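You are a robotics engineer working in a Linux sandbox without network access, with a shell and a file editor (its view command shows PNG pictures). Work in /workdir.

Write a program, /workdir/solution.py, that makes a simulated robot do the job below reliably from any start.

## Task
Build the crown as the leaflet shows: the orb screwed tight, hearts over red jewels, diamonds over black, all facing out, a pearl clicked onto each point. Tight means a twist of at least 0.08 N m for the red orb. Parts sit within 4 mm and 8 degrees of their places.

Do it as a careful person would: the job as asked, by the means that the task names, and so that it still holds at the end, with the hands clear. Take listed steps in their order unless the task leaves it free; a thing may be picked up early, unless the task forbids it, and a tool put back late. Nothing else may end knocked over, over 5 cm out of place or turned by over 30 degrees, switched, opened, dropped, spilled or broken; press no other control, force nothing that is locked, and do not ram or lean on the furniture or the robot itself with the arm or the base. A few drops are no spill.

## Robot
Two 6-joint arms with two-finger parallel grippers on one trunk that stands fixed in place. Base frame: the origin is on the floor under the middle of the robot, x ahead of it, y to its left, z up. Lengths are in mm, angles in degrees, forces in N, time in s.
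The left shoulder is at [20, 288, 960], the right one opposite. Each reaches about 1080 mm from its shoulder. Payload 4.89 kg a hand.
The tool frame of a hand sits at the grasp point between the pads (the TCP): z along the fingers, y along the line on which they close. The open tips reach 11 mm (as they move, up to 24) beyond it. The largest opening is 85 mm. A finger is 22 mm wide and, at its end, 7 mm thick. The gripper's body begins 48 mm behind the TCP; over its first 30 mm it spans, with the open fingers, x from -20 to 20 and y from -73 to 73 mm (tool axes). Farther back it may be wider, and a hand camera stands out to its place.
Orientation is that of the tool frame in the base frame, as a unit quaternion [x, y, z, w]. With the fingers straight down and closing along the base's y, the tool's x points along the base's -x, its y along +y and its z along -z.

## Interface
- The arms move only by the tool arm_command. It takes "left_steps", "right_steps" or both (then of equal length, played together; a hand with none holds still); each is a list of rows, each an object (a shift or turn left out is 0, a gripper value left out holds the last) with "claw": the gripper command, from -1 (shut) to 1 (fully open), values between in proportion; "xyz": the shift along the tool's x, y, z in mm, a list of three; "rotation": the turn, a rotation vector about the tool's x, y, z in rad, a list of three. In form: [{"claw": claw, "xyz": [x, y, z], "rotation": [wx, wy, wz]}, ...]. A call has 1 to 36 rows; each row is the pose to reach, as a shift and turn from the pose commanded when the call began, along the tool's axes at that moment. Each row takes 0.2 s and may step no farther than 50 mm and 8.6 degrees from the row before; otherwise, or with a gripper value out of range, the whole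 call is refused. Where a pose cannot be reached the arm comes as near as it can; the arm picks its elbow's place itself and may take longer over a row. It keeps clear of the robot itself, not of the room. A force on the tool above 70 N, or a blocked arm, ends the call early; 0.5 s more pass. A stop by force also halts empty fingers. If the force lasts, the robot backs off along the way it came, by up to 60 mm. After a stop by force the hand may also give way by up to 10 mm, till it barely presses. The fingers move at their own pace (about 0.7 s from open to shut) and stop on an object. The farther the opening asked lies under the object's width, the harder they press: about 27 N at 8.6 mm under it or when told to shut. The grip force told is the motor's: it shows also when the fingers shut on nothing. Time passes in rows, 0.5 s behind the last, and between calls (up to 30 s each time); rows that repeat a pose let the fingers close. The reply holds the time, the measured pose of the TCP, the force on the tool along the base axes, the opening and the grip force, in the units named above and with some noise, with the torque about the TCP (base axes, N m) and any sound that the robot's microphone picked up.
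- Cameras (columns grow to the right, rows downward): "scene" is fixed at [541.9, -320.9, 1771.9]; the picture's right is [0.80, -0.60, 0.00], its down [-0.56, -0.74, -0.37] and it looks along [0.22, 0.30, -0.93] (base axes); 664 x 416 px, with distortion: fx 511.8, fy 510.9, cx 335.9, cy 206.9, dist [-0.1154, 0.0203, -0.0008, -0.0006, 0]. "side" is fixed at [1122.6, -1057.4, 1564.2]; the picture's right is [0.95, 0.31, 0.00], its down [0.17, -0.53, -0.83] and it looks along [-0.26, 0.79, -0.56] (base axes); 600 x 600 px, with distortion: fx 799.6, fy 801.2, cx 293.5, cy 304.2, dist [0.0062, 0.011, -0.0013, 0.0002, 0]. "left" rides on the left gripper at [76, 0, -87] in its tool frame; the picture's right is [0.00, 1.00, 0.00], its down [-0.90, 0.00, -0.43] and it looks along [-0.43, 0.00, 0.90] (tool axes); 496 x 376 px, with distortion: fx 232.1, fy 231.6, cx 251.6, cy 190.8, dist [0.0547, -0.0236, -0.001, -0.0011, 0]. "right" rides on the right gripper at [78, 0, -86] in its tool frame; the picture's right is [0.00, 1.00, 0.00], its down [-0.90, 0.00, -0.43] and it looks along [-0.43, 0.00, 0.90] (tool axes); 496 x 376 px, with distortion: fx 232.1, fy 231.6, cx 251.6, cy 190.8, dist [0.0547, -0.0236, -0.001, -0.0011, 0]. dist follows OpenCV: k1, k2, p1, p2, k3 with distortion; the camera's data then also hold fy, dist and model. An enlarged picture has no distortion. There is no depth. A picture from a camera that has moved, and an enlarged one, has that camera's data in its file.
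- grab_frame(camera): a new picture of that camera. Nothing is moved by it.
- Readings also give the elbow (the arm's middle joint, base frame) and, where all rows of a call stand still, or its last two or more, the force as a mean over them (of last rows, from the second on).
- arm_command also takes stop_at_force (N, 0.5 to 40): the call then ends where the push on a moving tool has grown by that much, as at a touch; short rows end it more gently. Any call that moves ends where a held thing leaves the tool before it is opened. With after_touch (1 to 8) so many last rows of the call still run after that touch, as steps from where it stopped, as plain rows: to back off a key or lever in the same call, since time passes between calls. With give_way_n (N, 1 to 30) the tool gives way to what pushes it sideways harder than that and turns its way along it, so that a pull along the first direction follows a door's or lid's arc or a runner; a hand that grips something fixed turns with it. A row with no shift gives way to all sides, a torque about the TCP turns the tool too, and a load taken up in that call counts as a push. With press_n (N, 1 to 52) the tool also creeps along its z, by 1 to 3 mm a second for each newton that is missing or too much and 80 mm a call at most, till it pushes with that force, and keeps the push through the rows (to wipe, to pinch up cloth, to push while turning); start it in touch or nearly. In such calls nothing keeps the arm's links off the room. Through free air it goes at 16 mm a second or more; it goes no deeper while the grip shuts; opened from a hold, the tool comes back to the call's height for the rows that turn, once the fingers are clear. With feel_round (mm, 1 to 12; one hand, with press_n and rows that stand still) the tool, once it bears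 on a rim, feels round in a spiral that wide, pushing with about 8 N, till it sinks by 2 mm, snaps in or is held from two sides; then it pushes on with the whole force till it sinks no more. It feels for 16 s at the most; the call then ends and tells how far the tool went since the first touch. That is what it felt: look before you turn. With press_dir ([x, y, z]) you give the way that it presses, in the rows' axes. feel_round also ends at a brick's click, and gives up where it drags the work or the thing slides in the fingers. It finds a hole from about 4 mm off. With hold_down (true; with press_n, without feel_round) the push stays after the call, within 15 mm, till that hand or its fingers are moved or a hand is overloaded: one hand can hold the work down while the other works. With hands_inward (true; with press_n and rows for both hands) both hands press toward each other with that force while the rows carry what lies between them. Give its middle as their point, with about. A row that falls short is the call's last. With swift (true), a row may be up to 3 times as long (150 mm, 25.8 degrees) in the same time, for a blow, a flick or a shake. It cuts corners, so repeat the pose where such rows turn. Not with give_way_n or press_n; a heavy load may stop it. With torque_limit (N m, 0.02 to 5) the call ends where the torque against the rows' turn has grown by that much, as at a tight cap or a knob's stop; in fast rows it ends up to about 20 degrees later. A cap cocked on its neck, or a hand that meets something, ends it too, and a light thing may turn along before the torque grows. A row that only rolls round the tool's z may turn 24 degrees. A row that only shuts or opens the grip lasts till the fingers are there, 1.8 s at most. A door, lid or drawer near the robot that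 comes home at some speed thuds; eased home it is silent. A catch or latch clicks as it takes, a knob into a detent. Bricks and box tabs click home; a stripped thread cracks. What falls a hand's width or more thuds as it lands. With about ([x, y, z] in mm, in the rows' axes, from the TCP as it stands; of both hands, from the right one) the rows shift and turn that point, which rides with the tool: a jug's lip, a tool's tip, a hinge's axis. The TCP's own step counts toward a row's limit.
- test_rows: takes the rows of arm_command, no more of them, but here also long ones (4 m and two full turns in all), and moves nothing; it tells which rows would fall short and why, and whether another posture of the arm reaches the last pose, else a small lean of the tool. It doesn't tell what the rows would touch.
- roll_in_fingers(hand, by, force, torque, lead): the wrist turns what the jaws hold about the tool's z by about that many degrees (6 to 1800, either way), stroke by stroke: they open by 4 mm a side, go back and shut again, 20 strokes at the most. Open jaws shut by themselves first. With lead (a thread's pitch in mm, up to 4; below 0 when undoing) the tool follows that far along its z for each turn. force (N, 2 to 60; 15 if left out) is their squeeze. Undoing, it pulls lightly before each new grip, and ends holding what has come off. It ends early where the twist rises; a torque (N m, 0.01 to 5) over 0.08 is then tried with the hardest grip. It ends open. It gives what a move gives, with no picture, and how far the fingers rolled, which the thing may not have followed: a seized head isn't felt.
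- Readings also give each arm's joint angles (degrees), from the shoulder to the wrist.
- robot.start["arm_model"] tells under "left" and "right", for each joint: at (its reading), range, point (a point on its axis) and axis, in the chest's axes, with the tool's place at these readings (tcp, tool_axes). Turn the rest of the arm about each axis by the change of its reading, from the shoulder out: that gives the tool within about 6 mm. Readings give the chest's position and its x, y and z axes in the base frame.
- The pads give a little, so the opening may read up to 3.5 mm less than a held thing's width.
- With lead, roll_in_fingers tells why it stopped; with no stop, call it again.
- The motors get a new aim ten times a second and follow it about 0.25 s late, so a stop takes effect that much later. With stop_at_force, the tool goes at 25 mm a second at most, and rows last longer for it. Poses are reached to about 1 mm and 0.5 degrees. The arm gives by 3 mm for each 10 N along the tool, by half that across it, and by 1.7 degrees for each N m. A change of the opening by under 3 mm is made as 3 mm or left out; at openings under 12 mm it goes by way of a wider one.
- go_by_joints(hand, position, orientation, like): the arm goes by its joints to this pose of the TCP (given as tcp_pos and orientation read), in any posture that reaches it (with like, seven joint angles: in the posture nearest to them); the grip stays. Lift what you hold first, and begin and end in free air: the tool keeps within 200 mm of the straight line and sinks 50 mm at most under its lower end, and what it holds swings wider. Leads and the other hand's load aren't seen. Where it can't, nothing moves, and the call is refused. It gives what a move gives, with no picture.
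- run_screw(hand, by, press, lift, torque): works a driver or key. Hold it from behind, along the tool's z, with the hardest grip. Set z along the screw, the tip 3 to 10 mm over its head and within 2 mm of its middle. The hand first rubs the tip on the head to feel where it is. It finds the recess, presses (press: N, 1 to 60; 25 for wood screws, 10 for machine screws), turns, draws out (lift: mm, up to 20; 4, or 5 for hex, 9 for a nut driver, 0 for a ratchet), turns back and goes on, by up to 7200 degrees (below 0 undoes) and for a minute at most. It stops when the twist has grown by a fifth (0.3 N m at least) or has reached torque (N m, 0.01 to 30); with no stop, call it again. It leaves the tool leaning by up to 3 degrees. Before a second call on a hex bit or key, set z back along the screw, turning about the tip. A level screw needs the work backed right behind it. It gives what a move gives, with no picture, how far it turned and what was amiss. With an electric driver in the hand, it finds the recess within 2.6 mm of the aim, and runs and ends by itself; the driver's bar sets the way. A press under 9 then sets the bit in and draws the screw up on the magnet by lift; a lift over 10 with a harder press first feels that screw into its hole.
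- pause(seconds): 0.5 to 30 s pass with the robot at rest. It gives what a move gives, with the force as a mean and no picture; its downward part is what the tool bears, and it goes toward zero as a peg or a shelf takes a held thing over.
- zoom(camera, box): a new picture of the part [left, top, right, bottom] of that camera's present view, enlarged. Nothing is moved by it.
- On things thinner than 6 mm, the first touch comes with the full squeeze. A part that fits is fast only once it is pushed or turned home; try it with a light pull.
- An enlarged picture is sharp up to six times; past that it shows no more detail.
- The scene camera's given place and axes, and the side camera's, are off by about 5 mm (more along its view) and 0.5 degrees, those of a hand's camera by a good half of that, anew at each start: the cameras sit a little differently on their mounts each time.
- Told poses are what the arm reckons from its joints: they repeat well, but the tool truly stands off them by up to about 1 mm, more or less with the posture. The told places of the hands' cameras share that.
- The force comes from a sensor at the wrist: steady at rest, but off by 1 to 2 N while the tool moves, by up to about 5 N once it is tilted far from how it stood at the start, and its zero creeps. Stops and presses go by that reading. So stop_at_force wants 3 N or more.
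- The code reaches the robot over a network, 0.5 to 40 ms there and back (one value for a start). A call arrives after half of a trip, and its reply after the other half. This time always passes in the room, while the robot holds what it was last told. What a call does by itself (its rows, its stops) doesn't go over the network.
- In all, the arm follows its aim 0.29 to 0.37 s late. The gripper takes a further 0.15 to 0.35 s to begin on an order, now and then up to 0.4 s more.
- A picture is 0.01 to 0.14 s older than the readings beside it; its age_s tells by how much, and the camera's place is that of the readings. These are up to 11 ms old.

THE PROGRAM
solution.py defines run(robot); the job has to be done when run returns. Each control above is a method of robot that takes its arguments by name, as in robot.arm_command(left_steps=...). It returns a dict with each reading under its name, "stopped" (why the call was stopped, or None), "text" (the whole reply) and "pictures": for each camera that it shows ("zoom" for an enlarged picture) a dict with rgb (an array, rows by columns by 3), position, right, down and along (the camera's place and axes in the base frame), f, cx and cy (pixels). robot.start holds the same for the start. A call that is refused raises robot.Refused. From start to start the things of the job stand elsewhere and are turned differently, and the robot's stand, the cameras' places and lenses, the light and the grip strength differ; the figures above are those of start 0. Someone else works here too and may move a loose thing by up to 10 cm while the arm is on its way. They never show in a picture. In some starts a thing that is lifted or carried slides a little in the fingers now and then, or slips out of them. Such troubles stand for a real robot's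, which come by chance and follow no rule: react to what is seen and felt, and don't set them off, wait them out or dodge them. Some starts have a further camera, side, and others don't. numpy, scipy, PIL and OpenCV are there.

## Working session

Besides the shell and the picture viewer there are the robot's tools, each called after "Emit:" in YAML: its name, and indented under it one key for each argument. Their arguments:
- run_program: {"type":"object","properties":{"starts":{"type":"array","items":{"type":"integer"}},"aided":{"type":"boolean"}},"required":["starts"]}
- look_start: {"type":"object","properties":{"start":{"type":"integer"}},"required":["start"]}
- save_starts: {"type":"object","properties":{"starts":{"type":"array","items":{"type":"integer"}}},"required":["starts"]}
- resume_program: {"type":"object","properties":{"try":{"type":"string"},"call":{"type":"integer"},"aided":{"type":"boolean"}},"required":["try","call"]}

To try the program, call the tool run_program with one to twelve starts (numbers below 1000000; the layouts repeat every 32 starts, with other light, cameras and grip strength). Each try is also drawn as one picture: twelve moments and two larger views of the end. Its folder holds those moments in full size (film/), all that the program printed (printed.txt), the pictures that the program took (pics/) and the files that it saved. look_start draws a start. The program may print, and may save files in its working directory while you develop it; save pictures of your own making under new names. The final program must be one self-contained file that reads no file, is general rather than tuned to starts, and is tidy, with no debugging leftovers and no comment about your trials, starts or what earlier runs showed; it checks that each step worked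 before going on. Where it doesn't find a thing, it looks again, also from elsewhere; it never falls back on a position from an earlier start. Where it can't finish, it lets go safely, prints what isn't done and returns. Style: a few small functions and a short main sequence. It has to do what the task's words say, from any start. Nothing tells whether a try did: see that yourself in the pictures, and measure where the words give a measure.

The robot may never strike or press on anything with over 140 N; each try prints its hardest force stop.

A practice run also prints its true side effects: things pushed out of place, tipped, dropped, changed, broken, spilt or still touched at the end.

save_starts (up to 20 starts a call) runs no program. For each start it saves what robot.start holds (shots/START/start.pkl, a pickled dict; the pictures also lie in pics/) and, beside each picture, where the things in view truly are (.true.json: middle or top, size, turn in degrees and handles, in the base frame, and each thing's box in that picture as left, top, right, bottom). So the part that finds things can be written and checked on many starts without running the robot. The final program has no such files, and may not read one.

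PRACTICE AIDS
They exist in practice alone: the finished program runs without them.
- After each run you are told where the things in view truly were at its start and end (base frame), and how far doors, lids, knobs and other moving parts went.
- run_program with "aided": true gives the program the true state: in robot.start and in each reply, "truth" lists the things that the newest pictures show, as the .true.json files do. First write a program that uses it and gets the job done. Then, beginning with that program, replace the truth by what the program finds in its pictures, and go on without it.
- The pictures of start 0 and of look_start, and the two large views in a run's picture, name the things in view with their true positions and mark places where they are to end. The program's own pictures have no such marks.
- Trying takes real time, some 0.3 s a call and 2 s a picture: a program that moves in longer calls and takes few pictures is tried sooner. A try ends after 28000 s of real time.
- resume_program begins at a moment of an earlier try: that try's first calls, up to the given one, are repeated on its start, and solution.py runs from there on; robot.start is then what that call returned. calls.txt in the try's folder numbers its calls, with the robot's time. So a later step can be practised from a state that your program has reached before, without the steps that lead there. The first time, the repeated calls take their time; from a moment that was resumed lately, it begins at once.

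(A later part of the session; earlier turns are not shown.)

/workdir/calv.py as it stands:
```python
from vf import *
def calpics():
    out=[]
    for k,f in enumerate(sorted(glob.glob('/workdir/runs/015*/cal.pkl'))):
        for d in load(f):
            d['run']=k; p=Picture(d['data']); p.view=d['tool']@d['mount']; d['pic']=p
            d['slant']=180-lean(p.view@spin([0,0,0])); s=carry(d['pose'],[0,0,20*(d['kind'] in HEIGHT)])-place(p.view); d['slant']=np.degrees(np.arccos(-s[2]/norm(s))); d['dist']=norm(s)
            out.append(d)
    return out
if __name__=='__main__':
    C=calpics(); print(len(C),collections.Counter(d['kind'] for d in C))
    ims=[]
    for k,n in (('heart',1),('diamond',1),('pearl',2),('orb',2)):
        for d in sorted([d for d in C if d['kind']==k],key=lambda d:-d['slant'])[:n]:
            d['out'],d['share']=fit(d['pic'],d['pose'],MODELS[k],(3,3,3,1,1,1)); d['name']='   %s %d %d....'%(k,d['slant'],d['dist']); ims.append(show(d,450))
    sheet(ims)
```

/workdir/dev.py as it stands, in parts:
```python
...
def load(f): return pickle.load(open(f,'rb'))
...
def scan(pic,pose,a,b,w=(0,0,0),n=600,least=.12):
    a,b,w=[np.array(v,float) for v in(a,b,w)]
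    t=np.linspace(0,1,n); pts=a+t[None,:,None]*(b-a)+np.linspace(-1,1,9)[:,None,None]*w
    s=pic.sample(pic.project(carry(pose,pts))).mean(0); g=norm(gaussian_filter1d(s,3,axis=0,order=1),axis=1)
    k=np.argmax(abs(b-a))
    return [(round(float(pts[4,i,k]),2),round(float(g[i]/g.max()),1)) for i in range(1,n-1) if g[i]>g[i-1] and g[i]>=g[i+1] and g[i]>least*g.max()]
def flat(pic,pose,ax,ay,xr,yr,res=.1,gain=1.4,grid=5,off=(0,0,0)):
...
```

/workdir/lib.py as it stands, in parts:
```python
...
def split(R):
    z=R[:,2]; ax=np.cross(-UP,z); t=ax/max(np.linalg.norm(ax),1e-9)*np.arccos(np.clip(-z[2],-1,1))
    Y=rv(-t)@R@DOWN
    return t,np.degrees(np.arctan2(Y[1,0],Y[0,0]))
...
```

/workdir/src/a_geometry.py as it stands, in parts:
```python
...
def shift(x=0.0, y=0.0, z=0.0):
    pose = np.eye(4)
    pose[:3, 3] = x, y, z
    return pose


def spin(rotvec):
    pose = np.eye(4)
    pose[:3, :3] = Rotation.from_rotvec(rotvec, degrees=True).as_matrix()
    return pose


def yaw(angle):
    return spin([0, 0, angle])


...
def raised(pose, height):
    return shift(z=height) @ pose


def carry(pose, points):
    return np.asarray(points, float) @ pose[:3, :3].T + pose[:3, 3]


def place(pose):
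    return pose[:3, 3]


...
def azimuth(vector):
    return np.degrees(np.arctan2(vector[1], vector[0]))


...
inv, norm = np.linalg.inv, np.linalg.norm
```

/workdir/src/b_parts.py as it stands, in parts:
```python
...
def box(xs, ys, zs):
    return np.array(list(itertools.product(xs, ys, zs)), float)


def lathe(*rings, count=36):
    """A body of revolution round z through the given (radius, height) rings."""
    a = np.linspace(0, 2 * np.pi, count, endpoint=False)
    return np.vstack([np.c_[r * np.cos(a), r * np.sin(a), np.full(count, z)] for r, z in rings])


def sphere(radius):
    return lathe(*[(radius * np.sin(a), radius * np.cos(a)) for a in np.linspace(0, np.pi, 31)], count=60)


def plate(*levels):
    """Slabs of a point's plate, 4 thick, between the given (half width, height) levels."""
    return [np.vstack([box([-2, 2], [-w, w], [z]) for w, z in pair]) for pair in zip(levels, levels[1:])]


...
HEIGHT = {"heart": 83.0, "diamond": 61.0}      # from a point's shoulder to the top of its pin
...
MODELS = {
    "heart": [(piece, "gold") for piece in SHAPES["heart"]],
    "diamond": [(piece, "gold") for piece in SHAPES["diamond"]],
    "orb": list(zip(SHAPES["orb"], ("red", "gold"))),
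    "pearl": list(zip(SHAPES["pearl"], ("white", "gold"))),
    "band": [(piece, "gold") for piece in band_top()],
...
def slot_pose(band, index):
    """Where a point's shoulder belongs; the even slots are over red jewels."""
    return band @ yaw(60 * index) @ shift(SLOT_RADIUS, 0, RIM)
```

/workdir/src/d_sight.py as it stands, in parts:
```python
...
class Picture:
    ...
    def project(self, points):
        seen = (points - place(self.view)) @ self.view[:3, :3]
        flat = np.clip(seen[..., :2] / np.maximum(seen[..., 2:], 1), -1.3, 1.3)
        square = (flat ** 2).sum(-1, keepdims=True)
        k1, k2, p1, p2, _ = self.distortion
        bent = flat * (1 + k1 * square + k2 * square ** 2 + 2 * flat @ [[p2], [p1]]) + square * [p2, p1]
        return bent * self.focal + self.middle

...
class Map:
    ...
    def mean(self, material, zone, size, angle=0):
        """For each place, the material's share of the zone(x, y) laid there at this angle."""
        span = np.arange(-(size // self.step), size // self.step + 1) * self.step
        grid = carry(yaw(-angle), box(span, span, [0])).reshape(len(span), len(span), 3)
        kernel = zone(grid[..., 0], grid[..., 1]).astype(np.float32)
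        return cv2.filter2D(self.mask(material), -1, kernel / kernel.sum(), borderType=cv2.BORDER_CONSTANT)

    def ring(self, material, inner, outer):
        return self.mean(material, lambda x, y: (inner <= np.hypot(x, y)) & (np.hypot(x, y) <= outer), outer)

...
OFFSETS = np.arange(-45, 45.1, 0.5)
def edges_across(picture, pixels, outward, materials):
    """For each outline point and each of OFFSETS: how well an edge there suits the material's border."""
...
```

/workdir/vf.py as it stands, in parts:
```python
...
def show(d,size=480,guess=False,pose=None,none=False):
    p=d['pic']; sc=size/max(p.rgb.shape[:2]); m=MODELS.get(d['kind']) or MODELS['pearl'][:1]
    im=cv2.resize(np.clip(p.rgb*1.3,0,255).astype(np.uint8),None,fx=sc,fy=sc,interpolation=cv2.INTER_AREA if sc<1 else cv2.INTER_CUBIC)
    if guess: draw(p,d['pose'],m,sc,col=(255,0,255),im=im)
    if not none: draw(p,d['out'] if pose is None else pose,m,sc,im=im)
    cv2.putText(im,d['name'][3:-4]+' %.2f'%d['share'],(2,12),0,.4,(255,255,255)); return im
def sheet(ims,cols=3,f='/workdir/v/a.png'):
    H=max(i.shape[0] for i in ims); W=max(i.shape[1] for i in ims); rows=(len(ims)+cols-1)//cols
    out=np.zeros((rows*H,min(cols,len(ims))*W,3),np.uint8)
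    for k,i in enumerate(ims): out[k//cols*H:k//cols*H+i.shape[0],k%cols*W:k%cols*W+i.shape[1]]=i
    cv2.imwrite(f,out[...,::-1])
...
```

View /workdir/v/a.png

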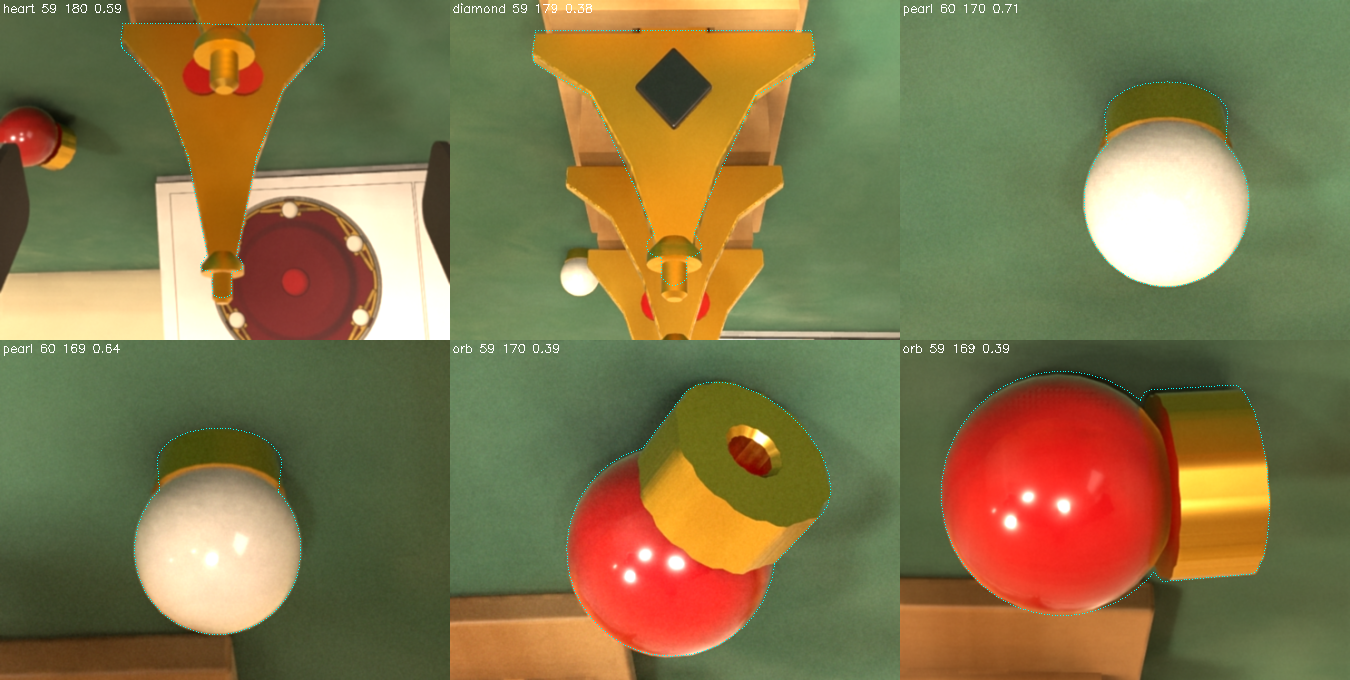

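```bash
cd /workdir; cat > bundle.py <<'E'
from calv import *
def m_band(p):
    rim=[np.vstack([carry(yaw(a),[[p['rin'],0,p['rim']],[p['rout'],0,p['rim']]]) for a in (s,s+6)]) for s in range(0,360,6)]
    h=[carry(yaw(a),box([p['hin'],p['rin']+.5],[-p['hw'],p['hw']],[p['rim']])) for a in range(0,360,60)]
    return [(x,'gold') for x in rim+h+[lathe((p['wr'],p['wz']))]]
def m_pads(p): return [(box([p['px']],[p['py0']*s,p['py1']*s],[p['pz0'],p['pz1']]),'pad') for s in(1,-1)]
def m_pearl(p): return [(sphere(p['pr']),'white'),(lathe((p['pc0'],-11),(p['pc1'],p['pcz'])),'gold')]
def m_orb(p): return [(sphere(p['or']),'red'),(lathe((p['oc'],p['oz0']),(p['oc'],p['oz1'])),'gold')]
def m_point(k):
    def m(p):
        top=p[k+'top']
        return [(x,'gold') for x in plate((p[k+'w0'],0),(p[k+'w0'],p[k+'z1']),(p[k+'w2'],p[k+'z2']),(p[k+'w3'],p[k+'z3']),(p[k+'w4'],top-p['c0']))
           +[lathe((p['cr0'],top-p['c0']),(p['cr1'],top-p['c1']),(p['cr1'],top-p['c2'])),lathe((p['pin'],top-p['c2']),(p['pin'],top-p['ch']),(p['pin']-p['ch'],top))]]
    return m
MOD=dict(band=m_band,pads=m_pads,pearl=m_pearl,orb=m_orb,heart=m_point('h'),diamond=m_point('d'))
P0=dict(rin=84.5,rout=88,rim=48,hin=71,hw=11.9,wr=13,wz=64,px=11,py0=43.9,py1=49,pz0=-28.2,pz1=5.9,pr=9,pc0=6.5,pc1=7.3,pcz=-6,
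  htop=83,hw0=33,hz1=7,hw2=19,hz2=22,hw3=10,hz3=45,hw4=4,dtop=61,dw0=33,dz1=7,dw2=19,dz2=16,dw3=9,dz3=38,dw4=4,c0=11,c1=8,c2=7,cr0=3.2,cr1=5.5,pin=2.5,ch=1,oc=11,oz0=-23,oz1=-13); P0['or']=15
def samples(picture,pose,pieces):
    hulls,S=[],[]
    for number,piece in enumerate(pieces):
        pixels=picture.project(carry(pose,piece)); ring=cv2.convexHull(pixels.astype(np.float32),returnPoints=False)[:,0]
        sides=pixels[np.roll(ring,-1)]-pixels[ring]; lengths=norm(sides,axis=1); outward=sides[:,::-1]*[1,-1]/np.maximum(lengths,1e-9)[:,None]
        hulls.append((outward,(pixels[ring]*outward).sum(1)))
        along=np.interp(np.arange(1,lengths.sum(),3),np.r_[0,lengths.cumsum()],np.arange(len(ring)+1)); side=along.astype(int)
        off=sum(len(q) for q in pieces[:number])
        S.append(np.c_[ring[side]+off,np.roll(ring,-1)[side]+off,along%1,outward[side],np.full(len(side),number)])
    S=np.vstack(S); V=np.vstack(pieces); pts=V[S[:,0].astype(int)]*(1-S[:,2:3])+V[S[:,1].astype(int)]*S[:,2:3]
    px=picture.project(carry(pose,pts)); b=px+S[:,3:5]; keep=((b>5)&(b<np.array(picture.rgb.shape[1::-1])-5)).all(1)
    for o,f in hulls: keep&=(b@o.T-f).max(1)>0
    return S[keep],px[keep]
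def se3(v): return shift(*v[:3])@spin(v[3:6])
def run_bundle(C,P,free,state,blurs,dump=True):
    names=list(free)
    for blur in blurs:
        idx={}; prior=[]; x=[]
        def var(key,sig):
            if key not in idx:
                idx[key]=np.arange(len(prior),len(prior)+len(sig)); prior.extend(sig); x.extend(state.setdefault(key,np.zeros(len(sig))))
            return idx[key]
        var('shape',[free[n] for n in names]); blocks=[]
        cur={**P,**{n:P[n]+v for n,v in zip(names,state['shape'])}}
        VV={k:np.vstack([q for q,_ in f(cur)]) for k,f in MOD.items()}
        DV={k:[(np.vstack([q for q,_ in f({**cur,n:cur[n]+.01})])-VV[k])/.01 for n in names] for k,f in MOD.items()}
        MM={k:f(cur) for k,f in MOD.items()}
        for i,d in enumerate(C):
            k=d['kind']; km=('m',d['run'],d['hand']); ko=('o',d['run'],d['id'],d['hand']*(k=='pads')); kt=('t',d['run'],d['hand'],round(d['tool'][0,3],1),round(d['tool'][1,3],1))
            so={'band':[.3,.3,.1,.02,.02,.4],'pads':[.05,.05,.05,.02,.02,.02],'pearl':[.4,.4,.1,.1,.1,.1],'orb':[.5,.6,.6,2,1,1]}.get(k,[.4,.4,.1,.6,.3,.5])
            ii=np.r_[var(km,[2.5,2.5,3,.3,.3,.3]),var(ko,so),var(kt,[.01]*3+[.001]*3 if k=='pads' else [.45]*3+[.06]*3),idx['shape']]
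            v=np.r_[state[km],state[ko],state[kt]]; pic=d['pic']
            def proj(v,pts):
                pic.view=d['tool']@se3(v[12:18])@d['mount']@se3(v[:6]); return pic.project(carry(d['pose']@se3(v[6:12]),pts))
            proj(v,np.zeros((1,3))); pose=d['pose']@se3(v[6:12]); pieces,mats=zip(*MM[k]); S,px=samples(pic,pose,pieces)
            if len(S)<20: continue
            mix=lambda V:V[S[:,0].astype(int)]*(1-S[:,2:3])+V[S[:,1].astype(int)]*S[:,2:3]
            pts=mix(VV[k]); n=S[:,3:5]
            J=[((proj(v+e,pts)-px)*n).sum(1)/.01 for e in .01*np.eye(18)]+[((proj(v,pts+.01*mix(D))-px)*n).sum(1)/.01 if D.any() else np.zeros(len(S)) for D in DV[k]]
            J=np.array(J).T; proj(v,pts); d['out']=pose
            E=edges_across(pic,px,n,np.array(mats)[S[:,5].astype(int)]); zoom=pic.focal[0]/232; b=max(1,blur*zoom)
            pull=E*np.exp(-.5*(OFFSETS/b)**2); w=.15/b**2/(pull.sum(1)+.3); d['share']=(E*np.exp(-.5*OFFSETS**2)).max(1).mean()
            blocks.append((ii,(J.T*(w*pull.sum(1)))@J,J.T@(w*(pull@OFFSETS))))
        prior=np.array(prior,float); x=np.array(x); H=np.diag(1/prior**2); g=-x/prior**2
        for ii,h,gg in blocks: H[np.ix_(ii,ii)]+=h; g[ii]+=gg
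        dx=np.linalg.solve(H,g)
        for key,ii in idx.items(): state[key]=state[key]+dx[ii]*(1.5 if blur<1.1 else 1)
    sd=np.sqrt(np.diag(np.linalg.inv(H)))[idx['shape']]
    cur={**P,**{n:P[n]+v for n,v in zip(names,state['shape'])}}; del state['shape']
    if dump:
        print(' '.join('%s %.2f(%.2f)'%(n,cur[n],s) for n,s in zip(names,sd)))
        print({k:round(np.mean([d.get('share',0) for d in C if d['kind']==k]),2) for k in set(d['kind'] for d in C)})
        print('tool rms',np.std([v for k,v in state.items() if k[0]=='t'],0))
    return cur
if __name__=='__main__':
    C=calpics(); state={}
    B=[d for d in C if d['kind']=='band']
    P=run_bundle(B,P0,dict(rin=2,rout=2,rim=2,hin=2,hw=1,wr=1,wz=2),state,[5,5,4,3,3,2,2,1.5,1.5,1,1,.7,.7,.5,.5,.5,.5])
    for k,v in state.items():
        if k[0] in 'mo': print(k,v)
    pickle.dump((P,state),open('b1.pkl','wb'))
E
export OMP_NUM_THREADS=1; time python3 bundle.py
```

```text
rin 82.87(0.10) rout 86.11(0.10) rim 46.05(0.25) hin 69.53(0.09) hw 11.48(0.02) wr 12.91(0.03) wz 63.46(0.26)
{'band': np.float64(0.76)}
tool rms [0.18 0.19 0.1  0.01 0.01 0.01]
('m', 0, 'left') [ 1.81 -2.49 -3.12  0.13  0.    0.03]
('o', 0, 0, '') [-0.4  -0.18  0.    0.   -0.    0.24]
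('m', 0, 'right') [ 0.14 -2.89 -4.06 -0.26  0.1   0.28]
('m', 1, 'left') [ 1.32 -1.93 -2.09 -0.08  0.19  0.18]
('o', 1, 0, '') [ 0.09 -0.22 -0.01  0.01  0.    0.41]
('m', 1, 'right') [ 0.95 -3.24 -5.29 -0.16 -0.01  0.21]
('m', 2, 'left') [ 3.43 -1.12  0.63 -0.26  0.07 -0.09]
('o', 2, 0, '') [ 0.33 -0.46 -0.    0.   -0.01 -0.14]
('m', 2, 'right') [-3.25 -2.44 -0.18 -0.25 -0.18  0.15]
('m', 3, 'left') [-0.91 -0.43 -6.   -0.18 -0.17  0.03]
('o', 3, 0, '') [-0.23 -0.02  0.    0.   -0.   -0.06]
('m', 3, 'right') [1.62 0.87 0.62 0.1  0.17 0.12]
real	0m45.335s
user	0m43.289s
sys	0m2.074s
```

```bash
cd /workdir; cat > b2.py <<'E'
from bundle import *
C=calpics(); P,state=load('b1.pkl')
for d in C:
    if d['kind'] in HEIGHT: d['pose']=raised(d['pose'],-2)
P.update(htop=85,dtop=63,hz1=7,dz1=7,rim=46)
B=[d for d in C if d['kind'] in('band','pads')]
free=dict(rin=2,rout=2,rim=.2,hin=2,hw=1,wr=1,wz=2,px=.01,py0=1,py1=1,pz0=3,pz1=3)
P=run_bundle(B,P,free,state,[6,6,5,5,4,3,3,2,2,1.5,1.5,1,1,.7,.7,.5,.5,.5,.5,.5,.5])
for k,v in state.items():
    if k[0] in 'm': print(k,v)
print(np.mean([v for k,v in state.items() if k[0]=='m'],0))
pickle.dump((P,state),open('b2.pkl','wb'))
ims=[]
for d in B:
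    if d['kind']=='pads':
        MODELS['pads']=m_pads(P); d['name']='   pads....'; ims.append(show(d,650))
sheet(ims[:6],2)
E
export OMP_NUM_THREADS=1; time python3 b2.py
```

```text
rin 82.85(0.10) rout 86.08(0.10) rim 46.01(0.16) hin 69.51(0.09) hw 11.47(0.02) wr 12.90(0.03) wz 63.41(0.17) px 11.00(0.01) py0 44.21(0.10) py1 49.34(0.10) pz0 -26.41(0.26) pz1 7.80(0.30)
{'pads': np.float64(0.86), 'band': np.float64(0.76)}
tool rms [0.17 0.18 0.1  0.01 0.01 0.01]
('m', 0, 'left') [ 1.8  -2.29 -3.    0.17  0.01  0.03]
('m', 0, 'right') [ 0.24 -2.9  -4.03 -0.26  0.09  0.26]
('m', 1, 'left') [ 1.32 -1.93 -1.97 -0.08  0.19  0.17]
('m', 1, 'right') [ 0.94 -3.22 -5.2  -0.15 -0.01  0.2 ]
('m', 2, 'left') [ 3.32 -1.32  0.85 -0.28  0.09 -0.09]
('m', 2, 'right') [-3.16 -2.64 -0.09 -0.27 -0.19  0.14]
('m', 3, 'left') [-0.92 -0.38 -5.97 -0.17 -0.16 -0.  ]
('m', 3, 'right') [1.52 1.01 0.62 0.12 0.19 0.09]
[ 0.63 -1.71 -2.35 -0.12  0.03  0.1 ]
real	1m1.404s
user	0m56.507s
sys	0m2.597s
```

View /workdir/v/a.png

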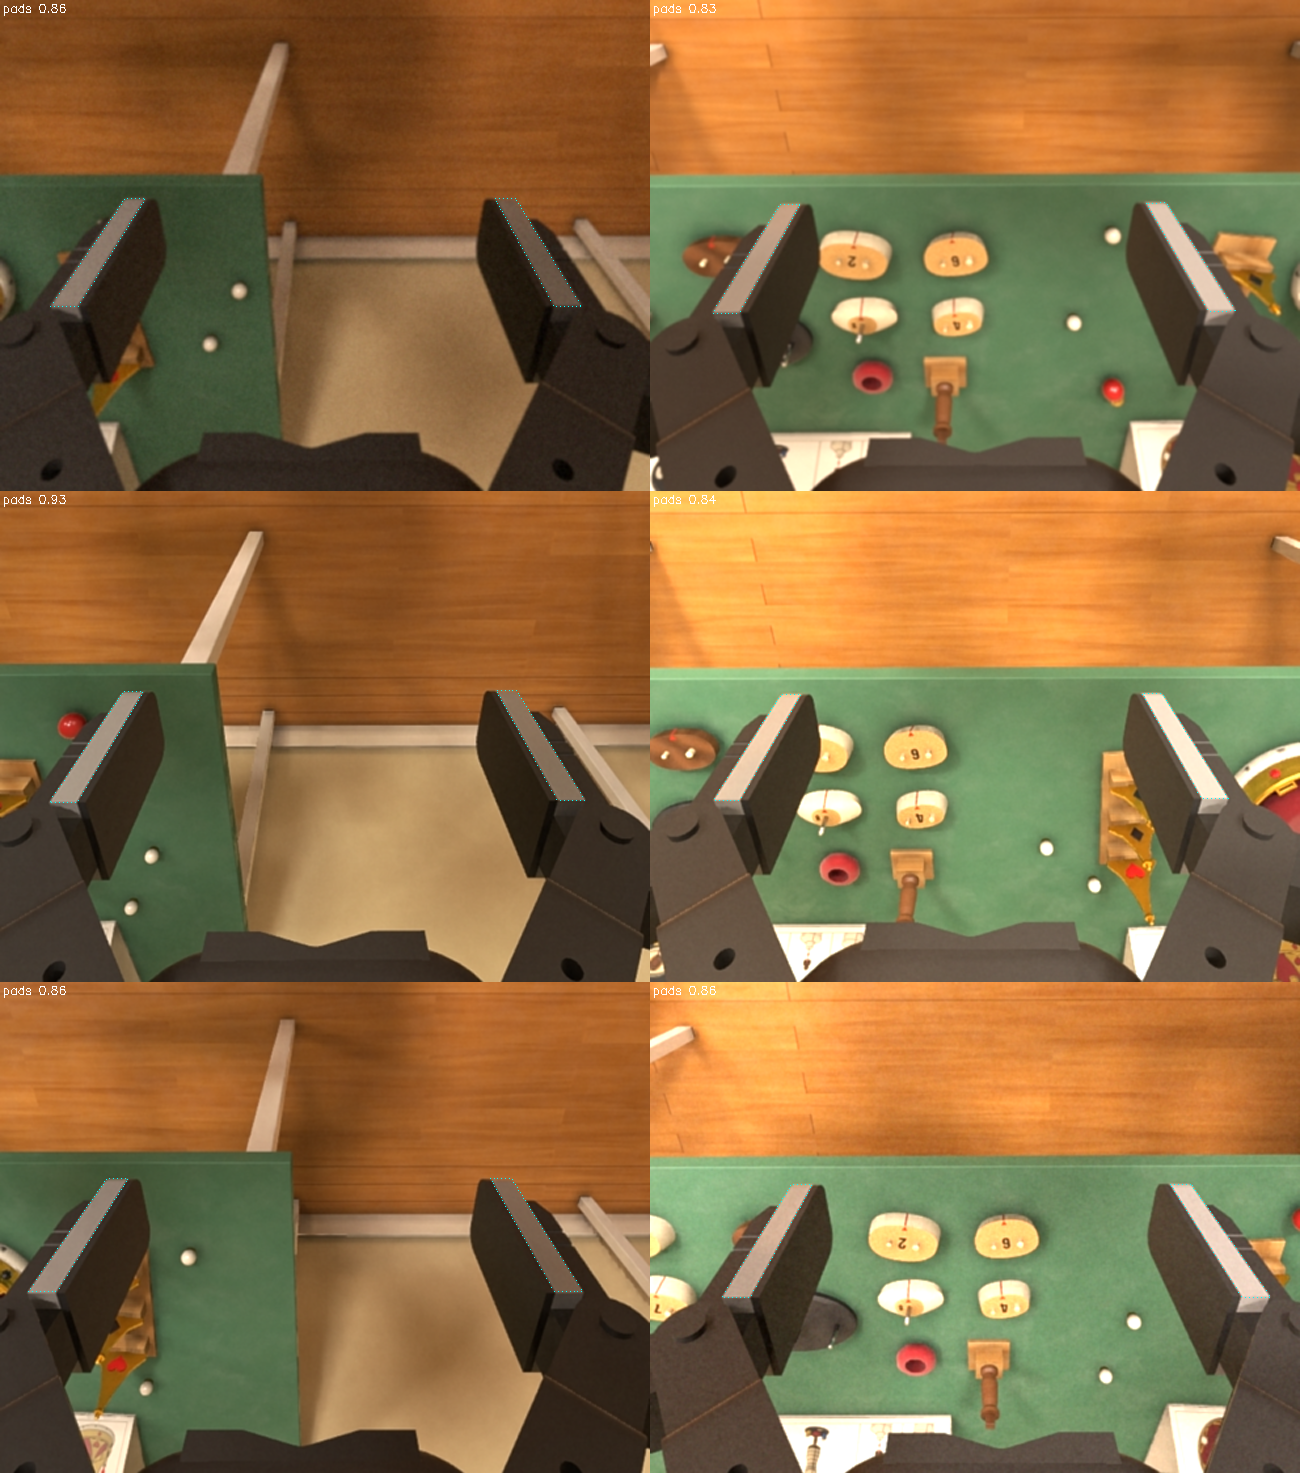

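```bash
cd /workdir; cat > b3.py <<'E'
from bundle import *
C=calpics(); P,state=load('b2.pkl')
for d in C:
    if d['kind'] in HEIGHT: d['pose']=raised(d['pose'],-2)
P.update(hz1=7,dz1=7,hz2=22,dz2=17)
free={k:1.0 for k in 'pr pc0 pc1 pcz or oc oz1 hw0 hz1 hw2 hz2 hw3 hz3 hw4 dw0 dz1 dw2 dz2 dw3 dz3 dw4 c0 c1 c2 cr0 cr1 pin ch'.split()}
free.update(htop=.5,dtop=.5,oz0=.3,rin=.3,rout=.3,hin=.3,hw=.1,wz=.3,py0=.3,py1=.3,pz0=.5,pz1=.5,hz2=3,dz2=3,hz3=4,dz3=4)
P=run_bundle(C,P,free,state,[2,2,1.5,1.5,1.5,1,1,1,.7,.7,.7,.5,.5,.5,.5,.4,.4,.4])
print(np.mean([v for k,v in state.items() if k[0]=='m'],0))
pickle.dump((P,state),open('b3.pkl','wb'))
ims=[]
for k,n in (('heart',1),('diamond',1),('pearl',2),('orb',2)):
    MODELS[k]=MOD[k](P)
    for d in sorted([d for d in C if d['kind']==k],key=lambda d:-d['slant'])[:n]:
        d['name']='   %s %d %d....'%(k,d['slant'],d['dist']); ims.append(show(d,450))
sheet(ims)
E
export OMP_NUM_THREADS=1; time python3 b3.py
```

```text
pr 8.97(0.02) pc0 6.48(0.04) pc1 7.12(0.16) pcz -5.96(0.99) or 14.86(0.04) oc 11.81(0.04) oz1 -13.00(0.10) hw0 32.79(0.07) hz1 5.61(0.16) hw2 19.17(0.14) hz2 21.94(0.26) hw3 9.59(0.13) hz3 46.69(0.41) hw4 3.58(0.09) dw0 32.85(0.07) dz1 5.91(0.16) dw2 19.27(0.19) dz2 14.83(0.26) dw3 8.86(0.22) dz3 34.77(0.49) dw4 3.68(0.15) c0 11.32(0.35) c1 8.23(0.21) c2 6.58(0.15) cr0 3.65(0.24) cr1 5.48(0.03) pin 2.45(0.05) ch 0.58(0.19) htop 84.41(0.15) dtop 62.26(0.17) oz0 -23.98(0.07) rin 82.85(0.07) rout 86.08(0.07) hin 69.51(0.06) hw 11.47(0.02) wz 63.40(0.06) py0 44.28(0.08) py1 49.40(0.08) pz0 -26.27(0.14) pz1 7.98(0.20)
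{'orb': np.float64(0.34), 'pearl': np.float64(0.78), 'heart': np.float64(0.67), 'band': np.float64(0.76), 'diamond': np.float64(0.66), 'pads': np.float64(0.85)}
tool rms [0.17 0.17 0.12 0.01 0.01 0.01]
[ 0.66 -1.81 -2.33 -0.11  0.01  0.12]
real	1m1.961s
user	1m1.986s
sys	0m0.783s
```

View /workdir/v/a.png

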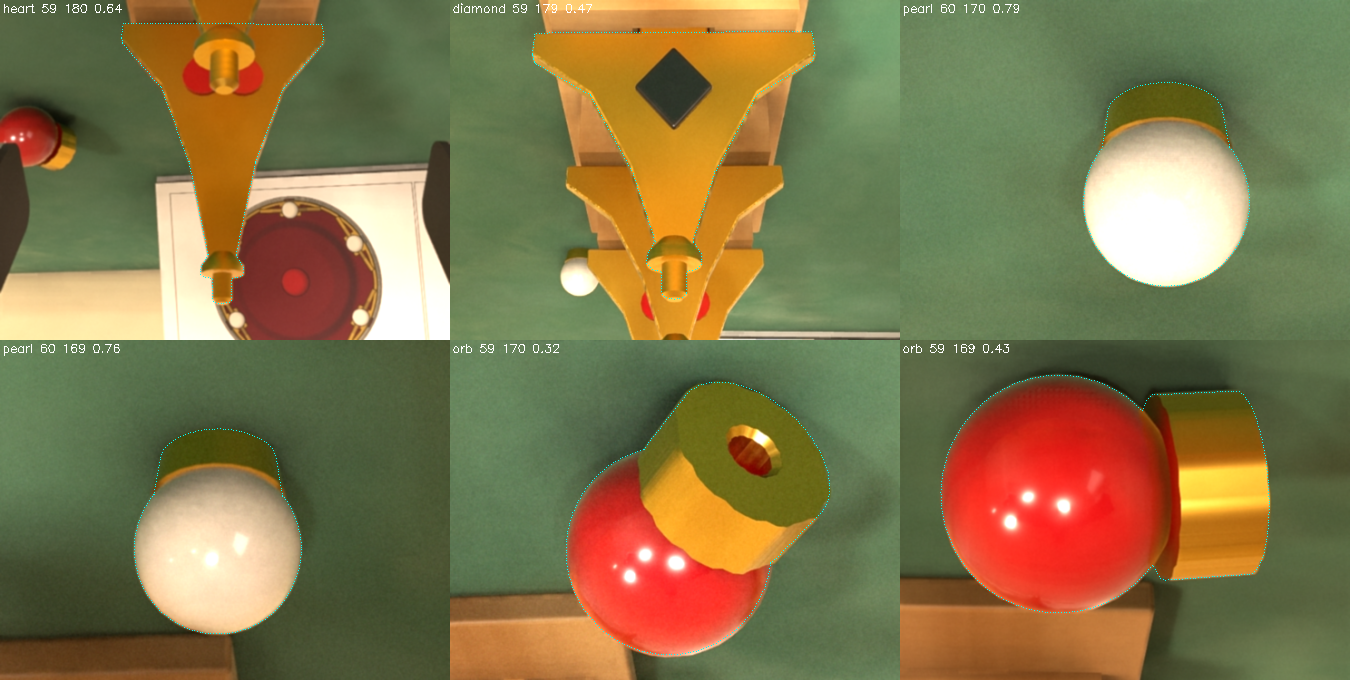

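```bash
cd /workdir; cat > b4.py <<'E'
from bundle import *
C=calpics(); P,state=load('b3.pkl')
def posed(d):
    km=('m',d['run'],d['hand']); ko=('o',d['run'],d['id'],d['hand']*(d['kind']=='pads')); kt=('t',d['run'],d['hand'],round(d['tool'][0,3],1),round(d['tool'][1,3],1))
    d['pic'].view=d['tool']@se3(state[kt])@d['mount']@se3(state[km]); d['out']=(raised(d['pose'],-2) if d['kind'] in HEIGHT else d['pose'])@se3(state[ko])
for d in C: posed(d)
if __name__=='__main__':
    ims=[]
    B=sorted([d for d in C if d['kind']=='band' and d['dist']<290],key=lambda d:d['slant'])
    for d in B[:3]:
        i=min(range(6),key=lambda i:norm((place(slot_pose(d['out'],i))-place(d['pic'].view))[:2]))
        F=d['out']@yaw(60*i); ims.append(flat(d['pic'],F,0,1,(65,92),(-14,14),.07,1.2,2,(0,0,46)))
        print(scan(d['pic'],F,(65,0,46),(90,0,46),(0,4,0)),scan(d['pic'],F,(75.5,-14,46),(75.5,14,46),(1,0,0)))
    for d in sorted([d for d in C if d['kind']=='band' and d['dist']<230],key=lambda d:-d['slant'])[:2]:
        a=azimuth(place(d['pic'].view)-place(d['out'])); F=shift(*place(d['out']))@yaw(a)
        ims.append(flat(d['pic'],F,1,2,(-14,14),(54,80),.07,1.2,2))
    d=B[-1]; i=min(range(6),key=lambda i:norm((place(slot_pose(d['out'],i))-place(d['pic'].view))[:2]))
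    ims.append(flat(d['pic'],d['out']@yaw(60*i),1,2,(-14,14),(20,48),.07,1.2,2,(86,0,0)))
    sheet(ims)
E
python3 b4.py
```

```text
[(65.54, 0.3), (69.47, 0.9), (73.43, 0.9), (78.36, 1.0), (85.87, 0.8)] [(-11.48, 0.7), (-9.33, 0.5), (-7.92, 1.0), (8.3, 0.4), (11.62, 0.7)]
[(66.04, 0.3), (69.47, 1.0), (73.76, 0.8), (78.4, 0.8), (79.69, 0.5), (85.95, 0.6)] [(-11.52, 1.0), (-8.2, 0.5), (8.11, 1.0), (9.42, 0.2), (11.52, 0.9)]
[(65.29, 0.3), (69.59, 1.0), (74.02, 0.8), (78.44, 0.6), (79.73, 0.7), (85.95, 0.7)] [(-11.38, 1.0), (-9.14, 0.5), (-8.02, 0.4), (8.34, 0.6), (11.52, 0.9)]
```

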